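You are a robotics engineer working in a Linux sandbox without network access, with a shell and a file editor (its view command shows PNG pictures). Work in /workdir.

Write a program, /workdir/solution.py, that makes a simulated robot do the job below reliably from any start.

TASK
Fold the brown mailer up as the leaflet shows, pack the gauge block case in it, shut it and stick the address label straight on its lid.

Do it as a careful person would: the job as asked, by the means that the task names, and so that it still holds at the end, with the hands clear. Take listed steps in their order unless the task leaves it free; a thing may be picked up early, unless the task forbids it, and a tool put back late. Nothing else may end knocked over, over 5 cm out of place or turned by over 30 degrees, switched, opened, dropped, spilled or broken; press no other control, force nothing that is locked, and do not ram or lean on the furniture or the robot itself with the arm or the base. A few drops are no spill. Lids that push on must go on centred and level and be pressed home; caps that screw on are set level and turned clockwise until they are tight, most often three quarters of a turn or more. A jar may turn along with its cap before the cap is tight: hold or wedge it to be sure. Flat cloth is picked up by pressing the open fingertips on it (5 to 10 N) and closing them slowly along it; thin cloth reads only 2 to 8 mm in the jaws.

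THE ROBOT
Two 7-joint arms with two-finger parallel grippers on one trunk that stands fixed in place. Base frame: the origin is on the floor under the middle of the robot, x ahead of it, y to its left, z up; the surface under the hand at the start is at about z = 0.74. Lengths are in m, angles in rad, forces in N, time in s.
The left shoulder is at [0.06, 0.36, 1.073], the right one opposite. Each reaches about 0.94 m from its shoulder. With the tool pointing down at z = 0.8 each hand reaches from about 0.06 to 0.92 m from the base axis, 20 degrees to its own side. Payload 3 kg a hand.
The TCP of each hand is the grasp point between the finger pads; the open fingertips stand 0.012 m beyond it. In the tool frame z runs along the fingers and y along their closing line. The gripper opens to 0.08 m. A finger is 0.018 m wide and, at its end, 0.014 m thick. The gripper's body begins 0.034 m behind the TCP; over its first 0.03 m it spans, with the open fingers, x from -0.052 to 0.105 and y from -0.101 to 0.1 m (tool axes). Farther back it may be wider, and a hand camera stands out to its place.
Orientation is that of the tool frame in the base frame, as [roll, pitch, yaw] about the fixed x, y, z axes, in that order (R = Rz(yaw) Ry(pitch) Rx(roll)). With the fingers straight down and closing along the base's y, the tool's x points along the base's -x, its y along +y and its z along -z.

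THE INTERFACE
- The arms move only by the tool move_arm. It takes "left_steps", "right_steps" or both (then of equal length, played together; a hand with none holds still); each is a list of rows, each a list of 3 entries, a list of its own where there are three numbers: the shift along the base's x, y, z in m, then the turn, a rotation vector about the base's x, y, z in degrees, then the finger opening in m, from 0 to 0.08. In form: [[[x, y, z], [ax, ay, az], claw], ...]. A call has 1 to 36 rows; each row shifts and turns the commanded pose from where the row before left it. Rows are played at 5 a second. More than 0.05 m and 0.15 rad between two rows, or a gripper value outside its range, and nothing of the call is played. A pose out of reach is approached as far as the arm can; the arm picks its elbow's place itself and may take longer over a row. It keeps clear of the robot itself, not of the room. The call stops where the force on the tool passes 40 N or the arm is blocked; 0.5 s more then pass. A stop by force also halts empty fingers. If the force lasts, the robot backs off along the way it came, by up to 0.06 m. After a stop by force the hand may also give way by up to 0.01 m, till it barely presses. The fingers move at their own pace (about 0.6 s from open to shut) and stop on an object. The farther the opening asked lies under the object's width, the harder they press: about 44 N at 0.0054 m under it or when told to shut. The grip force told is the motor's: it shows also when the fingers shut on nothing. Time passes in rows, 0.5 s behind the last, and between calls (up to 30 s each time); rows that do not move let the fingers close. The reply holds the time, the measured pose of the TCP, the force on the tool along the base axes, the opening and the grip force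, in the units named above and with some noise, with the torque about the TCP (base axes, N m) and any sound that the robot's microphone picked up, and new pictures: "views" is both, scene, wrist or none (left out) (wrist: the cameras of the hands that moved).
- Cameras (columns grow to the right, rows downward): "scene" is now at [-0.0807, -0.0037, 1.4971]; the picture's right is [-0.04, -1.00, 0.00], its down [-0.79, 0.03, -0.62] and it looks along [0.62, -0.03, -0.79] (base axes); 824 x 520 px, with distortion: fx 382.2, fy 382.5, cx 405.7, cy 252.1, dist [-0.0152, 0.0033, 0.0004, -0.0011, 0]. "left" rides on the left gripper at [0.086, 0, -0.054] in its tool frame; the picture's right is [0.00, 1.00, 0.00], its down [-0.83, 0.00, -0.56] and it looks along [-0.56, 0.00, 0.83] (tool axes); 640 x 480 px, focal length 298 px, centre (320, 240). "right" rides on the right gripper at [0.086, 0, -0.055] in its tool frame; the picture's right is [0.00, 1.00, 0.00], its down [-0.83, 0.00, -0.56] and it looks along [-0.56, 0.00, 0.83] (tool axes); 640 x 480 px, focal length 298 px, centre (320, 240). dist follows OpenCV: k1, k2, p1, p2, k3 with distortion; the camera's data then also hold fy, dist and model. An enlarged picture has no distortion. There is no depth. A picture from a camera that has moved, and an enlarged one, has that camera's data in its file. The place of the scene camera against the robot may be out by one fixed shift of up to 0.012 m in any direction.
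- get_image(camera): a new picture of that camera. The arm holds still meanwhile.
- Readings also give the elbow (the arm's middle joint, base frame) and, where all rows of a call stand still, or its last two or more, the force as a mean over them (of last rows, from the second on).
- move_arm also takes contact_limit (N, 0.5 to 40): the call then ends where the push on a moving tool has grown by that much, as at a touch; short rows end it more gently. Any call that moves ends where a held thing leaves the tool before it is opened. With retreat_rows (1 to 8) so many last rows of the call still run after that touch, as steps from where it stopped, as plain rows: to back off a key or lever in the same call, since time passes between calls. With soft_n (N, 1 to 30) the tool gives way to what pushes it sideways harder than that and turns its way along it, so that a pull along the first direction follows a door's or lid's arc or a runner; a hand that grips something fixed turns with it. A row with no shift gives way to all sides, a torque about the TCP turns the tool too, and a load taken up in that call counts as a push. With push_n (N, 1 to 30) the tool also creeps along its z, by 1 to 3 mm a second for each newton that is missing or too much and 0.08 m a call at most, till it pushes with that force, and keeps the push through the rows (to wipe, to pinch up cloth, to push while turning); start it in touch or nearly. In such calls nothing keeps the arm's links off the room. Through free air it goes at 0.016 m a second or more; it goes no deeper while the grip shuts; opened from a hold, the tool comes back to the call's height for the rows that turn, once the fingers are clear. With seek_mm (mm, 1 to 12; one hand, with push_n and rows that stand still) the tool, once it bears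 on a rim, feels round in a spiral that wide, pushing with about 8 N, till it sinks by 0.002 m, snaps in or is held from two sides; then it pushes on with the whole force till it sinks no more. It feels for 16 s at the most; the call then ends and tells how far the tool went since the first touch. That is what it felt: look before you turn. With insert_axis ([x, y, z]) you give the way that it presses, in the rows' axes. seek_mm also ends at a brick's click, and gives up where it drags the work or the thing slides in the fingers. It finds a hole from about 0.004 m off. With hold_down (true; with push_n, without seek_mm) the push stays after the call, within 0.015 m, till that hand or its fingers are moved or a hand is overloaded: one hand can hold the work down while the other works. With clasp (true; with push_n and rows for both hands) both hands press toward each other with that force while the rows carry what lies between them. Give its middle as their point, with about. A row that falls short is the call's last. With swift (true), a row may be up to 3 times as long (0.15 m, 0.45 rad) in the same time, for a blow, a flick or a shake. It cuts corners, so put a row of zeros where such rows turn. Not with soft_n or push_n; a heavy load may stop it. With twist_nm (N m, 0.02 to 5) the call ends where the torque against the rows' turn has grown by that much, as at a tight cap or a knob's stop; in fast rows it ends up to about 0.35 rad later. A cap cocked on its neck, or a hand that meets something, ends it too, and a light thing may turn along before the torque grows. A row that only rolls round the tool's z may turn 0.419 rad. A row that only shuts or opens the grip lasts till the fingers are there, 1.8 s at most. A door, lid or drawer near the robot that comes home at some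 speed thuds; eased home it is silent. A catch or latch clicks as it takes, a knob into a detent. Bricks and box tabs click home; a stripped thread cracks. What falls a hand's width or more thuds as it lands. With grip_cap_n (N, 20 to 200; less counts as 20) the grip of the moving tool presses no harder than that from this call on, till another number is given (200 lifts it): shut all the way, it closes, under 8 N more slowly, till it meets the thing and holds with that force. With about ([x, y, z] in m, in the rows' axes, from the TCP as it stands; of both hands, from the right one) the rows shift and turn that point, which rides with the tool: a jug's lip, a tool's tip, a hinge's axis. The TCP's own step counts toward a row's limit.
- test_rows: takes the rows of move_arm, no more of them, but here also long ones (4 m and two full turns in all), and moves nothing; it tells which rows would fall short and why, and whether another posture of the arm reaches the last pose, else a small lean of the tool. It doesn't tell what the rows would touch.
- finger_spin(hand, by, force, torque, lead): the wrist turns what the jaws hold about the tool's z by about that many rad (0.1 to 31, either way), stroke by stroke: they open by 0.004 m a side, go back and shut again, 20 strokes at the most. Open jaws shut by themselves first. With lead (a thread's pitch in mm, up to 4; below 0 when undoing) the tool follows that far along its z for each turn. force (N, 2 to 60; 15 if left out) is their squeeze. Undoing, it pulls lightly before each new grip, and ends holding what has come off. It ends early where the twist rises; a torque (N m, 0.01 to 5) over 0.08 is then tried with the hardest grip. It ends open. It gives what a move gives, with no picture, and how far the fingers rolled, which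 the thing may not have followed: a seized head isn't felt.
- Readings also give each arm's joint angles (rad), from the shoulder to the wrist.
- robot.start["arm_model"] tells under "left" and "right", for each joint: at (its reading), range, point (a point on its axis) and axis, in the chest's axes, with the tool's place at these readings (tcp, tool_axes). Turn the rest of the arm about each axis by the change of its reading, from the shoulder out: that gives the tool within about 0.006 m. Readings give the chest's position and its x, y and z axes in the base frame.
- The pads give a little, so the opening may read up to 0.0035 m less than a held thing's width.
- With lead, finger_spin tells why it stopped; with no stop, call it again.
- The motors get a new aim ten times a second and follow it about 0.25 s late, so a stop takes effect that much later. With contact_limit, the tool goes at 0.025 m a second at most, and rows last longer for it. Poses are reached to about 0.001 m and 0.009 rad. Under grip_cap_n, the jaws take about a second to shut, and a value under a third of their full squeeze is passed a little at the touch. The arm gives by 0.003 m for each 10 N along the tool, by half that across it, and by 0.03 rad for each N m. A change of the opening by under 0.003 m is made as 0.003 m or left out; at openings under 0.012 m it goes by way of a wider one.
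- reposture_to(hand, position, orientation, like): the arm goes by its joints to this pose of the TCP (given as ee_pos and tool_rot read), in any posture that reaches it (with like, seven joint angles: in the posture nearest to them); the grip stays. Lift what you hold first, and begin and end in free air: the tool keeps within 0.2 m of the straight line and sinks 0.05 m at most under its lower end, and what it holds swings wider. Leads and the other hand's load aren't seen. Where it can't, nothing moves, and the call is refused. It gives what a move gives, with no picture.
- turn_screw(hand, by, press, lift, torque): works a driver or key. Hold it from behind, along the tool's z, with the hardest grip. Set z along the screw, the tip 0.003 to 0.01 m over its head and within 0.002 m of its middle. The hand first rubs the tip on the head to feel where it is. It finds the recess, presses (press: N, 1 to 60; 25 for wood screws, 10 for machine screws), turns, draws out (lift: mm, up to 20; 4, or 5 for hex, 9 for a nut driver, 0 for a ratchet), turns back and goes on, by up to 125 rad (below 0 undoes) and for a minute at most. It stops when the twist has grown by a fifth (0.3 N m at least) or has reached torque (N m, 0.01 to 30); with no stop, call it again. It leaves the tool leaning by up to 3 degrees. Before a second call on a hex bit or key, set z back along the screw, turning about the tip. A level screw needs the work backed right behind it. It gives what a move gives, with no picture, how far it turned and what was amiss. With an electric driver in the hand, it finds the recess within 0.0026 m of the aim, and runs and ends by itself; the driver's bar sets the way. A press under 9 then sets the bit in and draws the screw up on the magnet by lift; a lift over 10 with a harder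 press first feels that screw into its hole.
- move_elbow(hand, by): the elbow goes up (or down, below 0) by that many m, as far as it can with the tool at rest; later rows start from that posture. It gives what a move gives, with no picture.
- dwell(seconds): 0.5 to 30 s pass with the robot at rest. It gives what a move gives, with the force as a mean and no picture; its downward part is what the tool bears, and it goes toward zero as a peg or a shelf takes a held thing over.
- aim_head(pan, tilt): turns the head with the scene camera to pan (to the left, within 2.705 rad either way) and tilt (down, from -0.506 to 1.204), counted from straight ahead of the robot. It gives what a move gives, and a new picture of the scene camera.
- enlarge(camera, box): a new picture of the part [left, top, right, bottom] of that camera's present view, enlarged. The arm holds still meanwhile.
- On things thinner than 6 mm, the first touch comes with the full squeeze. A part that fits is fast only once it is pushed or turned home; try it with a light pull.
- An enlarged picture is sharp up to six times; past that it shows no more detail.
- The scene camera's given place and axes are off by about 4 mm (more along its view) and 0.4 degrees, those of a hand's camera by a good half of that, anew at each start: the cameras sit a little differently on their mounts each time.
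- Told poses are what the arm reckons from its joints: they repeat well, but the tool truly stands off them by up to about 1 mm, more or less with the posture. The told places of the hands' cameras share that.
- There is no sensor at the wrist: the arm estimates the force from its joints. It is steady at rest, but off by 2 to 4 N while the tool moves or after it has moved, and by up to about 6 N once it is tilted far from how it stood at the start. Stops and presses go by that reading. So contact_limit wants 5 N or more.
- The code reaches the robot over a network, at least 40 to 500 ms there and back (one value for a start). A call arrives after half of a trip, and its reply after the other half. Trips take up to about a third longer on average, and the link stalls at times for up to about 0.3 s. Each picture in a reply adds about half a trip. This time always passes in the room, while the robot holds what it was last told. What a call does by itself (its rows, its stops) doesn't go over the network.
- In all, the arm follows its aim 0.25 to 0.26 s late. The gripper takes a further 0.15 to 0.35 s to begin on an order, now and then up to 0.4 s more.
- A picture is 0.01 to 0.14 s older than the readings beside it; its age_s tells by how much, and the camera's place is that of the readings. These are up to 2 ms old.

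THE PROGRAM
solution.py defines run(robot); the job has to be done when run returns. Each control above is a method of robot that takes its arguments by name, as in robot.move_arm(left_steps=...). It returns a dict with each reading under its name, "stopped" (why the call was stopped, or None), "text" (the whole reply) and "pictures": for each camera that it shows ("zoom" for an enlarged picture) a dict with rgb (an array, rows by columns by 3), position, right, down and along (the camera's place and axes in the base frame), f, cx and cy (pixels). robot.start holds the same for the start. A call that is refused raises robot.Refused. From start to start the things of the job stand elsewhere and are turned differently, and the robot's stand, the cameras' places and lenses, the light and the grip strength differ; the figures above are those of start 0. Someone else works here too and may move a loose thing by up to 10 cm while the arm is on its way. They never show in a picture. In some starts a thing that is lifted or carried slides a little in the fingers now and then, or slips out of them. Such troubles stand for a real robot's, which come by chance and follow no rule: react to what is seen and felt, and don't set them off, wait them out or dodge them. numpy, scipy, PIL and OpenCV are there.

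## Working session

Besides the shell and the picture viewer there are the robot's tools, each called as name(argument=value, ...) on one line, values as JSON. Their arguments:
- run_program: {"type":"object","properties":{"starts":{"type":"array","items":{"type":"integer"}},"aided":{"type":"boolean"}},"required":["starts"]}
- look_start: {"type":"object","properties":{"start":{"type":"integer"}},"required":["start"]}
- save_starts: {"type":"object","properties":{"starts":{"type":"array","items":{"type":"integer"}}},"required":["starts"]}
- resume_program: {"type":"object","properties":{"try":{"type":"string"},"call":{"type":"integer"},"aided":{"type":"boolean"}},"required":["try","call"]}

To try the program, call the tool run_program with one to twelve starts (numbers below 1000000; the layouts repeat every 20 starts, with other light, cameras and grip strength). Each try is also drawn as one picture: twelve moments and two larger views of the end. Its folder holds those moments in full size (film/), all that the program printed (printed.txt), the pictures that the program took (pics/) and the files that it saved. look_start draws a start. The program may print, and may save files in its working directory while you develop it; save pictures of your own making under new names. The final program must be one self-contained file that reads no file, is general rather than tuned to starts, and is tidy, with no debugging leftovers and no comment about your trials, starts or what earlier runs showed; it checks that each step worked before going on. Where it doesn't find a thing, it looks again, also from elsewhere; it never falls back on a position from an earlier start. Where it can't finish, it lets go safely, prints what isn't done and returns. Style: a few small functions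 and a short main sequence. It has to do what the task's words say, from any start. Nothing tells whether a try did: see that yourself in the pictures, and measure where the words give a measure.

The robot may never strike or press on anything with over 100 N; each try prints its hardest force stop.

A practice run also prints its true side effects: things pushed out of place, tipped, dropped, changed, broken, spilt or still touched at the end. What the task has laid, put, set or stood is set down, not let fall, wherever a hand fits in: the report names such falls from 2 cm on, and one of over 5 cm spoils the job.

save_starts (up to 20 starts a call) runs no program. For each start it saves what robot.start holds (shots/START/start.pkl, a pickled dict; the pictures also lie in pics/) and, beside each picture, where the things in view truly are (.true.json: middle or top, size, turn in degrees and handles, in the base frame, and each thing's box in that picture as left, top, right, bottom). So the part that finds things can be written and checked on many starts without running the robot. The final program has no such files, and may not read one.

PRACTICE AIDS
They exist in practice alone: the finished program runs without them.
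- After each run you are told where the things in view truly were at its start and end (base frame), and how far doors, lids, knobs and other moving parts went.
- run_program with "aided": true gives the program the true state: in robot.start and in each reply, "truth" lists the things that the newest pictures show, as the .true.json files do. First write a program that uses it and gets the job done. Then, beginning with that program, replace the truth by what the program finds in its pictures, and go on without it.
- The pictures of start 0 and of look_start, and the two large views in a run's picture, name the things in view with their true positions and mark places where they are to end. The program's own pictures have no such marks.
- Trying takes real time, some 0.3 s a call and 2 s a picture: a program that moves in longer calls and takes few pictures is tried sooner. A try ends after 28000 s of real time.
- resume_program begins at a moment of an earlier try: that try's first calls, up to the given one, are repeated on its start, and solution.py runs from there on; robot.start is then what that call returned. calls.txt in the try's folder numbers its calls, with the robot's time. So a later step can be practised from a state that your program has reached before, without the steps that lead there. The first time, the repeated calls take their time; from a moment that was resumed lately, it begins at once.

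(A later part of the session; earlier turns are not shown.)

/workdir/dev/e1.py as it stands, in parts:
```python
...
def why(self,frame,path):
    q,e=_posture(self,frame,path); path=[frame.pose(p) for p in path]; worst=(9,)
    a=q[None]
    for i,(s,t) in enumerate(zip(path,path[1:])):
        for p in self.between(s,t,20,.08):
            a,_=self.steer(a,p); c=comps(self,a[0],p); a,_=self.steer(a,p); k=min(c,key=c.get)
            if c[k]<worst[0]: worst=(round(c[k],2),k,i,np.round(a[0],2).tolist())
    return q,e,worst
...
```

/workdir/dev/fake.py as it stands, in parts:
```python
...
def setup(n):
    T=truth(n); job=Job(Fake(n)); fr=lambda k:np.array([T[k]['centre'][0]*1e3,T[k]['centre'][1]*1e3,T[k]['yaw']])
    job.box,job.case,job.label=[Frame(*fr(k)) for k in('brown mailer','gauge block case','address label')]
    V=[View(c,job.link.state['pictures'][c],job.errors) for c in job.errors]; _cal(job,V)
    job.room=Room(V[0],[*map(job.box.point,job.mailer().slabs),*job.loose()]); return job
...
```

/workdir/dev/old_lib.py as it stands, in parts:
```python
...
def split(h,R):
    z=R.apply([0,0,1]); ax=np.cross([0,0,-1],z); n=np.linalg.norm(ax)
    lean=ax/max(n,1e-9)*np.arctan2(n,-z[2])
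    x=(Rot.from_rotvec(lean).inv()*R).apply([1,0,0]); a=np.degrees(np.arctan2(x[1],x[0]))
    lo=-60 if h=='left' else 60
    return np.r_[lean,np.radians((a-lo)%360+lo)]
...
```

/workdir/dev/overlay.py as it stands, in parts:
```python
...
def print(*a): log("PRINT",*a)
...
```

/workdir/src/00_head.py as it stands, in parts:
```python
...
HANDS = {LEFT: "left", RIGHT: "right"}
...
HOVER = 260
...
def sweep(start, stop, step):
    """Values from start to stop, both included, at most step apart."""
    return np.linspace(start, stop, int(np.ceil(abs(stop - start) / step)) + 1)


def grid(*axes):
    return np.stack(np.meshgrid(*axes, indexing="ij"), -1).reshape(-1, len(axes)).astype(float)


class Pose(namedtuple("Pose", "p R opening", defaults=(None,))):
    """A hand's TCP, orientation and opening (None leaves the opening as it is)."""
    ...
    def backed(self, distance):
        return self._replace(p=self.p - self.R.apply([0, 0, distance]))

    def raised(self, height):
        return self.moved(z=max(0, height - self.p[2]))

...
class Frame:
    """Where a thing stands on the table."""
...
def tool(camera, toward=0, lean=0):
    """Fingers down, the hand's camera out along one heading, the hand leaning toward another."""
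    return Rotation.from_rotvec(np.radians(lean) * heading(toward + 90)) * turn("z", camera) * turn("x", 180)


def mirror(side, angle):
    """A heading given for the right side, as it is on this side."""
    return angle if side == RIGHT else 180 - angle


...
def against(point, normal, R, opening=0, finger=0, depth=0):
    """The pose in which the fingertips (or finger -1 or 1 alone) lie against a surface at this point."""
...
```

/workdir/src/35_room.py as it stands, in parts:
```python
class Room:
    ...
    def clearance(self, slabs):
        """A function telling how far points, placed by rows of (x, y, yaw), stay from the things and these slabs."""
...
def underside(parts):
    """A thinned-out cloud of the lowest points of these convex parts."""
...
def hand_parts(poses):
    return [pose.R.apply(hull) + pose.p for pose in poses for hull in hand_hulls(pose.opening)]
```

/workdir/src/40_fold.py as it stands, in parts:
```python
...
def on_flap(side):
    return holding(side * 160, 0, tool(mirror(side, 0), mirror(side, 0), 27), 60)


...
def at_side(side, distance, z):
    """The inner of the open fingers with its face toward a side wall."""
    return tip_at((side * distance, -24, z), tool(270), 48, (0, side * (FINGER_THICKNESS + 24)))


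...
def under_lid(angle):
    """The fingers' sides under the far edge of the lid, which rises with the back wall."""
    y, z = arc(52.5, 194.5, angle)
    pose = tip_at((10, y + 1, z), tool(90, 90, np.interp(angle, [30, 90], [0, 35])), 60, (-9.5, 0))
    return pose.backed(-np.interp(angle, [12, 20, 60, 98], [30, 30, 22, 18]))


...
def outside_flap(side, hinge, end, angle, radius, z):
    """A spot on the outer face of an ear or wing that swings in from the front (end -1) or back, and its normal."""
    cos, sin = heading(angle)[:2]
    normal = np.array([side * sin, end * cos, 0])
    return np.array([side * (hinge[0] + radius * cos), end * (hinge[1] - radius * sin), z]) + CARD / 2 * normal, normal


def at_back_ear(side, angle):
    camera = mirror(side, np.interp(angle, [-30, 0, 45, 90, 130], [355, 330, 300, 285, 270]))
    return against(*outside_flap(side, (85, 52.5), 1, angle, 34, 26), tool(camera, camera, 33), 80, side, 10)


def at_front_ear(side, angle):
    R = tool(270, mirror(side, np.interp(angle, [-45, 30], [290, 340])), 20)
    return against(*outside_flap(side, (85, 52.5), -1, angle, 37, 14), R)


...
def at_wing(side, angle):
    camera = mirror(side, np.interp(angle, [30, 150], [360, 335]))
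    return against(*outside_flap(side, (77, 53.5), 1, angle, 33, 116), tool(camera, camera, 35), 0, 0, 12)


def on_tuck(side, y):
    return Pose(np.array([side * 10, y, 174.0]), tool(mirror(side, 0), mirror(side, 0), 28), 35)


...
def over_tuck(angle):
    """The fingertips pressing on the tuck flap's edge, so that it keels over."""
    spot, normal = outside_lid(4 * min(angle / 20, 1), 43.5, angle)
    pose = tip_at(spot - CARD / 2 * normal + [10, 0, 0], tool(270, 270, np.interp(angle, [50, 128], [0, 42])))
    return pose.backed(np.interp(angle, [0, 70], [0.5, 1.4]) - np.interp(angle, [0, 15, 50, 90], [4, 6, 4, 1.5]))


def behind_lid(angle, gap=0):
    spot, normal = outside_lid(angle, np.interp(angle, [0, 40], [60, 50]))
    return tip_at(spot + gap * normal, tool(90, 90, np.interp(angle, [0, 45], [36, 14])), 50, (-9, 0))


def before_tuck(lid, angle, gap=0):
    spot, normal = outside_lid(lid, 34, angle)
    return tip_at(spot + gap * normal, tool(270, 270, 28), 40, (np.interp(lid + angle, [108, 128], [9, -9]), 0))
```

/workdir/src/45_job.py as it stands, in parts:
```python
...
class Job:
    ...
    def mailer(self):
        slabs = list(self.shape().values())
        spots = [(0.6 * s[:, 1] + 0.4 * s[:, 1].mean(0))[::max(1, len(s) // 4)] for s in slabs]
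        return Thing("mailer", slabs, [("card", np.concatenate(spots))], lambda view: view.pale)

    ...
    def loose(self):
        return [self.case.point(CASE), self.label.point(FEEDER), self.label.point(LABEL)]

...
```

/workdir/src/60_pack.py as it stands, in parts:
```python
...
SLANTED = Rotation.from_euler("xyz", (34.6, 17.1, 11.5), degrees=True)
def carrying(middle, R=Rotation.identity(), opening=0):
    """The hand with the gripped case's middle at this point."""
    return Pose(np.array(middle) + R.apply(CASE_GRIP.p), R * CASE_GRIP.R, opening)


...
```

```bash
cd /workdir && cat > dev/e2.py <<'E'
import sys; sys.path.insert(0,'/workdir/dev')
exec(open('/workdir/dev/e1.py').read().split("if __name__=='__main__':\n  Hand")[0])
job=setup(0)
def be(side,angle,lean,end=270):
    camera = mirror(side, np.interp(angle, [-30, 0, 45, 90, 130], [355, 330, 300, 285, end]))
    return against(*outside_flap(side, (85, 52.5), 1, angle, 34, 26), tool(camera, camera, lean), 80, side, 10)
for x,y,a in [(465,-39,-104),(420,-50,-90),(370,-50,-90),(370,0,-90),(320,-50,-90),(320,0,-90)]:
    print('==',x,y,a)
    for side in HANDS:
        h=job.hands[side]
        for nm,path in dict(be33=[be(side,e,33) for e in sweep(-32,154,20)],be25=[be(side,e,25) for e in sweep(-32,154,20)],be22=[be(side,e,22) for e in sweep(-32,154,20)],fe=[at_front_ear(side,e) for e in sweep(-50,154,20)]).items():
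            q,e,w=why(h,Frame(x,y,a),[path[0].backed(60).raised(HOVER),path[0].backed(60)]+path); print(h.name,nm,round(e,2),*w)
E
python3 dev/e2.py | sed 's/PRINT //'
```

```text
== 465 -39 -104
left be33 0.81 0.81 up 1 [-0.66, 1.44, 1.15, 1.84, -1.07, 0.7, -0.89]
left be25 1.11 1.11 q7 10 [-0.41, 0.79, 0.87, 2.26, -1.91, 0.57, 1.74]
left be22 1.27 1.27 up 1 [-0.55, 1.28, 1.08, 1.82, -1.07, 0.74, -0.78]
left fe -0.74 -0.74 out 11 [-1.5, -0.83, 2.21, 2.26, 1.69, 0.79, -0.8]
right be33 0.49 0.49 up 11 [-1.01, 1.57, 1.26, 2.61, -2.39, 1.59, 1.91]
right be25 0.65 0.65 q7 10 [-1.04, 1.49, 1.28, 2.6, -2.2, 1.48, 1.88]
right be22 0.73 0.73 q7 10 [-1.04, 1.48, 1.29, 2.58, -2.14, 1.45, 1.86]
right fe -0.92 -0.92 miss 5 [-1.08, 1.12, 1.09, 2.66, -2.1, 0.69, 2.0]
== 420 -50 -90
left be33 0.68 0.68 q7 10 [-0.78, 1.5, 1.26, 2.55, -2.36, 1.48, 1.87]
left be25 0.77 0.77 q7 10 [-0.76, 1.39, 1.28, 2.49, -2.14, 1.34, 1.84]
left be22 0.84 0.84 up 1 [-0.81, 1.44, 1.21, 2.1, -1.55, 0.82, -0.25]
left fe -0.93 -0.93 miss 5 [-0.85, 1.17, 1.1, 2.57, -2.01, 0.69, 1.86]
right be33 0.75 0.75 up 11 [-1.11, 1.47, 1.2, 2.69, -2.45, 1.37, 1.73]
right be25 1.1 1.1 flex 9 [-1.15, 1.3, 1.22, 2.67, -2.24, 1.15, 1.62]
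right be22 1.18 1.18 flex 9 [-1.12, 1.22, 1.22, 2.64, -2.14, 1.08, 1.61]
right fe -0.84 -0.84 out 10 [-1.2, -0.96, 1.99, 2.6, 1.99, 0.95, -0.78]
== 370 -50 -90
left be33 0.33 0.33 q7 10 [-0.76, 1.47, 1.25, 2.65, -2.35, 1.54, 1.98]
left be25 0.64 0.64 up 11 [-0.77, 1.53, 1.29, 2.58, -2.21, 1.51, 1.87]
left be22 0.69 0.69 up 11 [-0.77, 1.51, 1.3, 2.56, -2.14, 1.47, 1.85]
left fe -0.9 -0.9 miss 5 [-0.78, 1.04, 1.07, 2.66, -2.11, 0.62, 2.07]
right be33 0.47 0.47 flex 9 [-1.26, 1.43, 1.13, 2.86, -2.56, 1.34, 1.68]
right be25 0.7 0.7 flex 9 [-1.16, 1.22, 1.21, 2.79, -2.27, 1.15, 1.73]
right be22 0.77 0.77 q7 10 [-1.07, 1.15, 1.23, 2.75, -2.14, 1.13, 1.84]
right fe -1.25 -1.25 miss 5 [-0.9, 0.73, 0.91, 2.74, -2.29, 0.29, 2.14]
== 370 0 -90
left be33 0.52 0.52 up 11 [-0.95, 1.54, 1.21, 2.73, -2.45, 1.55, 1.85]
left be25 0.82 0.82 up 11 [-0.94, 1.46, 1.26, 2.68, -2.24, 1.43, 1.83]
left be22 0.88 0.88 q7 10 [-0.97, 1.43, 1.26, 2.69, -2.17, 1.38, 1.81]
left fe -1.18 -1.18 miss 5 [-0.84, 0.86, 0.99, 2.71, -2.18, 0.44, 2.11]
right be33 0.52 0.52 up 11 [-0.95, 1.54, 1.21, 2.73, -2.45, 1.55, 1.85]
right be25 0.81 0.81 up 11 [-0.94, 1.46, 1.26, 2.67, -2.24, 1.43, 1.83]
right be22 0.88 0.88 q7 10 [-0.97, 1.43, 1.26, 2.69, -2.17, 1.38, 1.81]
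right fe -1.18 -1.18 miss 5 [-0.84, 0.86, 0.99, 2.71, -2.18, 0.44, 2.11]
== 320 -50 -90
left be33 0.28 0.28 q7 10 [-0.77, 1.6, 1.22, 2.75, -2.43, 1.72, 1.99]
left be25 0.38 0.38 up 11 [-0.77, 1.61, 1.28, 2.68, -2.26, 1.63, 1.94]
left be22 0.46 0.46 q7 10 [-0.8, 1.55, 1.28, 2.69, -2.19, 1.57, 1.94]
left fe -1.35 -1.35 q7 1 [-0.42, 0.97, 1.19, 2.76, -2.05, 1.04, 2.48]
right be33 -0.05 -0.05 up 11 [-1.27, 1.68, 1.02, 2.95, -2.7, 1.65, 1.68]
right be25 0.33 0.33 flex 9 [-1.16, 1.15, 1.21, 2.9, -2.3, 1.16, 1.86]
right be22 0.4 0.4 flex 9 [-1.15, 1.13, 1.22, 2.88, -2.22, 1.11, 1.83]
right fe -1.38 -1.38 q7 1 [-0.74, 0.76, 1.17, 2.97, -2.25, 0.85, 2.49]
== 320 0 -90
left be33 0.28 0.28 up 11 [-0.96, 1.61, 1.17, 2.84, -2.51, 1.68, 1.89]
left be25 0.5 0.5 flex 8 [-1.11, 1.39, 1.19, 2.85, -2.34, 1.3, 1.67]
left be22 0.57 0.57 q7 10 [-0.96, 1.43, 1.25, 2.79, -2.2, 1.45, 1.91]
left fe -1.38 -1.38 q7 1 [-0.57, 0.87, 1.18, 2.87, -2.13, 0.95, 2.49]
right be33 0.28 0.28 up 11 [-0.96, 1.61, 1.17, 2.83, -2.52, 1.68, 1.89]
right be25 0.5 0.5 flex 8 [-1.11, 1.39, 1.19, 2.85, -2.34, 1.3, 1.66]
right be22 0.57 0.57 q7 10 [-0.96, 1.43, 1.25, 2.79, -2.2, 1.45, 1.91]
right fe -1.38 -1.38 q7 1 [-0.57, 0.87, 1.18, 2.87, -2.13, 0.95, 2.49]
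```

```bash
cd /workdir && cat > dev/e3.py <<'E'
import sys; sys.path.insert(0,'/workdir/dev')
exec(open('/workdir/dev/e1.py').read().split("if __name__=='__main__':\n  Hand")[0])
job=setup(0)
def fe(side,angle,lean,cam):
    R = tool(mirror(side,cam), mirror(side, np.interp(angle, [-45, 30], [290, 340])), lean)
    return against(*outside_flap(side, (85, 52.5), -1, angle, 37, 14), R)
for x,y,a in [(465,-39,-104),(370,-50,-90),(370,-100,-96),(345,0,-90)]:
    print('==',x,y,a)
    for side in HANDS:
        h=job.hands[side]; o=[]
        for lean,cam in((0,270),(0,285),(10,270),(10,285),(10,295)):
            path=[fe(side,e,lean,cam) for e in sweep(-50,154,20)]
            q,e,w=why(h,Frame(x,y,a),[path[0].backed(60).raised(HOVER),path[0].backed(60)]+path); o.append(f'{lean},{cam}: {e:.2f} {w[1]}')
        print(h.name,*o,sep=' | ')
poses = [under_lid(a) for a in (12, 25, 40, 60, 80)]
for side in HANDS:
    poses += [on_flap(side), at_side(side, 200, 0), at_back_ear(side, -32).backed(60), at_back_ear(side, -32)]
for n in range(20):
    job=setup(n); pts=underside(hand_parts(poses) + job.mailer().slabs); o=[]
    for xmin in(0,350,370):
      for loose in(job.loose(),job.loose()[1:]):
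        places = grid(max(job.room.edge+70,xmin) + sweep(0, 80, 10), sweep(-200, 200, 10), sweep(-102, -78, 6))
        gap = job.room.clearance(loose)(pts, places); i=np.argmax(np.minimum(gap, 25) - np.abs(places - [places[0,0],0,-90]) @ [0.1, 0.05, 0.4]); o.append(f'{places[i].astype(int)}{gap[i]:3.0f}')
      if job.room.edge>320: break
    print(n,int(job.room.edge),*o)
E
python3 dev/e3.py | sed 's/PRINT //'
```

```text
== 465 -39 -104Traceback (most recent call last):
  File "/workdir/dev/e3.py", line 14, in <module>
    print(h.name,*o,sep=' | ')
    ~~~~~^^^^^^^^^^^^^^^^^^^^^
TypeError: print() got an unexpected keyword argument 'sep'
```

```bash
cd /workdir && sed -i "s/,sep=' | '//" dev/e3.py; python3 dev/e3.py | sed 's/PRINT //'
```

```text
== 465 -39 -104
left 0,270: 1.28 miss 0,285: 1.22 miss 10,270: 1.05 miss 10,285: 1.07 miss 10,295: 1.10 miss
right 0,270: 0.58 q7 0,285: 1.15 flex 10,270: -0.06 q7 10,285: 0.80 q7 10,295: 0.79 flex
== 370 -50 -90
left 0,270: 0.52 miss 0,285: 1.12 flex 10,270: -0.19 q7 10,285: 0.69 q7 10,295: 0.77 flex
right 0,270: 0.33 flex 0,285: 0.33 flex 10,270: -0.08 flex 10,285: -0.08 flex 10,295: -0.08 flex
== 370 -100 -96
left 0,270: 0.90 q7 0,285: 1.25 out 10,270: 0.20 q7 10,285: 1.00 miss 10,295: 1.02 miss
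right 0,270: -0.03 flex 0,285: -0.02 flex 10,270: -0.46 flex 10,285: -0.45 flex 10,295: -0.45 flex
== 345 0 -90
left 0,270: 0.37 q7 0,285: 0.55 flex 10,270: -0.30 q7 10,285: 0.19 flex 10,295: 0.19 flex
right 0,270: 0.37 q7 0,285: 0.55 flex 10,270: -0.30 q7 10,285: 0.19 flex 10,295: 0.19 flex
0 298 [368 -50 -90]  7 [368 -90 -90] 14 [368 -50 -90]  7 [368 -90 -90] 14 [370 -60 -90]  7 [370 -90 -90] 14
1 398 [ 468 -100  -90]  5 [ 468 -110  -90] 10
2 400 [470   0 -90] 24 [470   0 -90] 24
3 298 [368   0 -90] 27 [368   0 -90] 40 [368   0 -90] 27 [368   0 -90] 40 [370  10 -90] 27 [370   0 -90] 35
4 350 [ 420 -100  -96] 19 [ 420 -140  -90] 23
5 346 [ 416 -160  -90] 14 [ 416 -130  -90] 26
6 248 [ 318 -100  -96] 19 [318 -80 -84] 19 [ 350 -110 -102]  5 [ 350 -130 -102]  7 [ 390 -120 -102]  5 [ 390 -120 -102] 10
7 398 [ 468 -120  -90] 28 [ 468 -120  -90] 28
8 246 [ 316 -140  -90] 12 [ 316 -100  -84] 14 [ 350 -130  -90]-10 [ 360 -150  -96]  5 [ 370 -120 -102]-14 [ 370 -150  -96]  5
9 396 [ 466 -110  -90]  5 [466 -90 -84] 10
10 248 [318  20 -96] 14 [328 -20 -90] 28 [350   0 -90]  7 [350   0 -90]  7 [370 -40 -90]-10 [370 -10 -84] -5
11 302 [ 372  -20 -102]  5 [372   0 -90] 26 [ 372  -20 -102]  5 [372   0 -90] 26 [ 372  -20 -102]  5 [372   0 -90] 26
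12 398 [468 -70 -96] 21 [468 -70 -96] 26
13 250 [320   0 -90]  5 [320   0 -90]  5 [350   0 -90]-10 [350   0 -90]-10 [ 390    0 -102]-12 [ 390    0 -102]-12
14 294 [ 364 -150  -90] 14 [ 364 -150  -90] 14 [ 364 -150  -90] 14 [ 364 -150  -90] 14 [ 370 -140  -84] 14 [ 370 -140  -84] 14
15 348 [428 -70 -96] 21 [428 -70 -96] 21
16 300 [370  30 -90] 31 [370  30 -90] 31 [370  30 -90] 31 [370  30 -90] 31 [370  30 -90] 31 [370  30 -90] 31
17 296 [366 -90 -90] -7 [ 366 -100  -90]  5 [366 -90 -90] -7 [ 366 -100  -90]  5 [370 -90 -90]-10 [ 370 -100  -90]  5
18 352 [432 -70 -90]-12 [432 -70 -90]-12
19 398 [468 -10 -90] 10 [468 -10 -90] 12
```

```bash
cd /workdir && cat > dev/e4.py <<'E'
import sys; sys.path.insert(0,'/workdir/dev')
exec(open('/workdir/dev/e1.py').read().split("if __name__=='__main__':\n  Hand")[0])
job=setup(0)
inward = [carrying(spot, SLANTED) for spot in ((0, -62, 110), (0, -10, 90), (0, 3, 60), (0, 4, 45))]
P={'pack':(1,[carrying((0,-130,112))]+inward),'wingR':(1,[at_wing(1,-24).backed(60)]+[at_wing(1,a) for a in sweep(-24,162,20)]),'wingL':(-1,[at_wing(-1,-24).backed(60)]+[at_wing(-1,a) for a in sweep(-24,162,20)]),
 'tkR':(1,[on_tuck(1,52)]),'tkL':(-1,[on_tuck(-1,52)]),'tuck':(1,[over_tuck(a) for a in sweep(0,108,10)]),'lid':(-1,[behind_lid(0,5).backed(60)]+[behind_lid(a) for a in sweep(0,97,10)]),'guide':(1,[before_tuck(2,66,5).backed(60)]+[before_tuck(a,110) for a in sweep(2,73,10)]),'carry':(-1,[Pose(np.array([-35,-53,40.]),tool(180),30)])}
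for x,y in((430,-40),(490,-30),(560,-30),(490,-130),(490,70)):
  for a in(-90,-60,-30,0,20):
    o=[]
    for k,(s,path) in P.items():
        q,e,w=why(job.hands[s],Frame(x,y,a),[path[0].raised(HOVER)]+path); o.append(f'{k} {e:.1f}'+(f'({w[1]})' if e<.6 else ''))
    print(x,y,a,*o)
E
python3 dev/e4.py | sed 's/PRINT //'; sed -n 140,258p dev/old_steps.py | grep -n -A22 "def pack" | cut -c1-240
```

```text
430 -40 -90 pack 1.1 wingR 1.3 wingL 1.2 tkR 1.4 tkL 1.3 tuck 0.5(q7) lid 0.9 guide 0.2(q7) carry 1.2
430 -40 -60 pack 0.7 wingR 1.2 wingL 0.9 tkR 1.4 tkL 1.3 tuck 1.2 lid 1.3 guide 1.2 carry 1.3
430 -40 -30 pack -0.7(out) wingR 1.2 wingL 0.2(flex) tkR 1.2 tkL 1.6 tuck 1.4 lid 1.2 guide 1.3 carry 1.2
430 -40 0 pack 0.6(flex) wingR 0.7 wingL -0.6(miss) tkR 1.3 tkL 0.8 tuck 1.2 lid 1.3 guide 1.3 carry 1.1
430 -40 20 pack 0.9 wingR 0.2(out) wingL -0.4(out) tkR 1.2 tkL 0.4(out) tuck 1.2 lid 1.0 guide 1.3 carry 0.6(out)
490 -30 -90 pack 1.1 wingR 1.4 wingL 1.2 tkR 1.2 tkL 1.3 tuck 0.9 lid 0.5(out) guide 0.7 carry 1.2
490 -30 -60 pack 0.5(q7) wingR 1.2 wingL 1.2 tkR 1.2 tkL 1.2 tuck 1.2 lid 1.3 guide 1.4 carry 1.2
490 -30 -30 pack -0.6(q7) wingR 1.1 wingL 0.7 tkR 1.2 tkL 1.2 tuck 1.4 lid 1.2 guide 1.3 carry 1.2
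490 -30 0 pack 1.2 wingR -6.3(miss) wingL -0.6(miss) tkR 1.2 tkL 1.1 tuck 1.2 lid 1.3 guide 1.3 carry 1.1
490 -30 20 pack 1.1 wingR -10.7(miss) wingL -0.5(q7) tkR 1.1 tkL 0.4(q7) tuck 1.2 lid 1.2 guide 1.3 carry 0.8
560 -30 -90 pack 1.0 wingR 1.3 wingL 1.2 tkR 1.2 tkL 1.2 tuck 1.2 lid -15.2(miss) guide 0.9 carry 1.2
560 -30 -60 pack 0.1(q7) wingR 1.2 wingL 1.3 tkR 1.2 tkL 1.2 tuck 1.2 lid 1.1 guide 1.2 carry 1.2
560 -30 -30 pack 0.2(miss) wingR -7.5(miss) wingL 1.2 tkR 1.2 tkL 1.3 tuck 1.3 lid 1.2 guide 1.3 carry 1.2
560 -30 0 pack 1.0 wingR -27.8(miss) wingL -0.1(q7) tkR 1.0 tkL 1.4 tuck 1.2 lid 1.3 guide 1.3 carry 1.0
560 -30 20 pack 1.0 wingR -29.5(miss) wingL -0.4(out) tkR 0.9 tkL 0.7 tuck 1.2 lid 1.4 guide 1.2 carry 1.0
490 -130 -90 pack 1.0 wingR 1.2 wingL 1.3 tkR 1.2 tkL 1.2 tuck 1.2 lid -12.6(miss) guide 1.0 carry 1.1
490 -130 -60 pack 0.1(q7) wingR 1.3 wingL 1.2 tkR 1.3 tkL 1.2 tuck 1.3 lid 0.9 guide 1.3 carry 0.9
490 -130 -30 pack -0.1(q7) wingR 1.2 wingL 0.8 tkR 1.3 tkL 1.2 tuck 1.4 lid 0.9 guide 1.4 carry 0.7
490 -130 0 pack 0.7 wingR 0.8 wingL -0.4(out) tkR 1.2 tkL 1.0 tuck 1.4 lid 1.1 guide 1.2 carry 0.5(out)
490 -130 20 pack 1.0 wingR 0.5(out) wingL -0.7(out) tkR 1.3 tkL 0.3(q7) tuck 1.5 lid 1.1 guide 1.4 carry 0.4(out)
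490 70 -90 pack 0.6(out) wingR 1.3 wingL 1.2 tkR 1.3 tkL 1.3 tuck 0.7 lid 1.0 guide 0.5(q7) carry 1.2
490 70 -60 pack 0.7 wingR 1.3 wingL 1.1 tkR 1.2 tkL 1.2 tuck 1.1 lid 1.2 guide 1.2 carry 1.3
490 70 -30 pack -0.8(out) wingR 0.3(out) wingL 0.2(flex) tkR 1.0 tkL 1.3 tuck 0.9 lid 1.2 guide 1.3 carry 1.3
490 70 0 pack 1.0 wingR -25.8(miss) wingL -0.4(q7) tkR 0.6 tkL 1.2 tuck 0.9 lid 1.2 guide 1.2 carry 1.2
490 70 20 pack 1.0 wingR -31.7(miss) wingL -0.5(miss) tkR 0.4(out) tkL 0.8 tuck 0.9 lid 1.0 guide 1.2 carry 1.1
64:def pack(b):
65-    F=boxframe(b); t=b.T['gauge block case']; yaw=(t['yaw']+90)%180-90; C=Frame(t['centre'],yaw); h='right'; mv=lambda way,**k:b.move(**{h:way},**k)
66-    Rh=Ry(-20.5)*DOWN; tcp=np.array([-35,0,1])-Rh.apply([0,0,12])
67-    def G(F,c,e,w=None):
68-        Rc=Rot.from_euler('xyz',e,degrees=True); return F.p(*(c+Rc.apply(tcp))),F.R*Rc*Rh,w
69-    E=(34.6,17.1,11.5); O=(0,0,0)
70-    way=[G(C,(0,0,12),O),G(C,(0,0,90),O),G(F,(0,-130,110),O),G(F,(0,-62,110),E),G(F,(0,-10,90),E),G(F,(0,3,60),E),G(F,(0,4,45),E)]
71-    stage(b,h,way,.08); reach(b,h,way[0][:2]+(.08,)); f0=force(b,F,h); mv([(None,None,0)]*3); print('grip',b.st['right_gripper_width'],b.st['right_finger_force'])
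72-    mv(way[1],v=.015); b.note(b.r.dwell(seconds=1)); print('weight',force(b,F,h)-f0,b.st['right_moment'])
73-    lg=lambda t:L(b,F,t,h,(0,0,12),'L','RLW','LLW')
74-    mv(way[2:5],v=.02); lg('over')
75-    mv(way[5],v=.005); mv(way[6],v=.002); lg('down'); b.zoom(F.p(0,0,50),.15); print(b.T['gauge block case'])
76-    mv([(None,None,.058)]*4); lg('open'); mv([G(F,(0,-10,90),E),G(F,(0,-100,160),E)],v=.01); lg('out')
77-def lid(Ld,r,x=0):
78-    a=np.radians(Ld); n=np.array([0,np.cos(a),np.sin(a)]); return np.array([x,52.5-r*np.sin(a),50.2+r*np.cos(a)])+1.4*n,n
79-def tuck(Ld,T,r,x=0):
80-    p,n=lid(Ld,101.7,x); p=p-1.4*n; a=np.radians(Ld+T); n=np.array([0,np.cos(a),np.sin(a)]); return p+r*np.array([0,-np.sin(a),np.cos(a)])+1.4*n,n
81-def fold_tuck(b,top=128):
82-    F=boxframe(b); h='right'; mv=lambda way,**k:b.move(**{h:way},**k); TT=(0,0,12)
83-    def Q(T,d=None):
84-        R=tool(F,270,(270,np.interp(T,[50,128],[0,42]))); p,n=tuck(4*min(T/20,1),T,43.5,10); d=np.interp(T,[0,15,50,90],[4,6,4,1.5]) if d is None else d
85-        return at(F,p-1.4*n,R,(0,0,12-d+np.interp(T,[0,70],[.5,1.4]))),R,0
86-    stage(b,h,[Q(T) for T in range(0,top+1,8)],0); reach(b,h,Q(0,-4)); b.zoom(F.p(0,40,150),.1); mv(Q(0),v=.002)
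```

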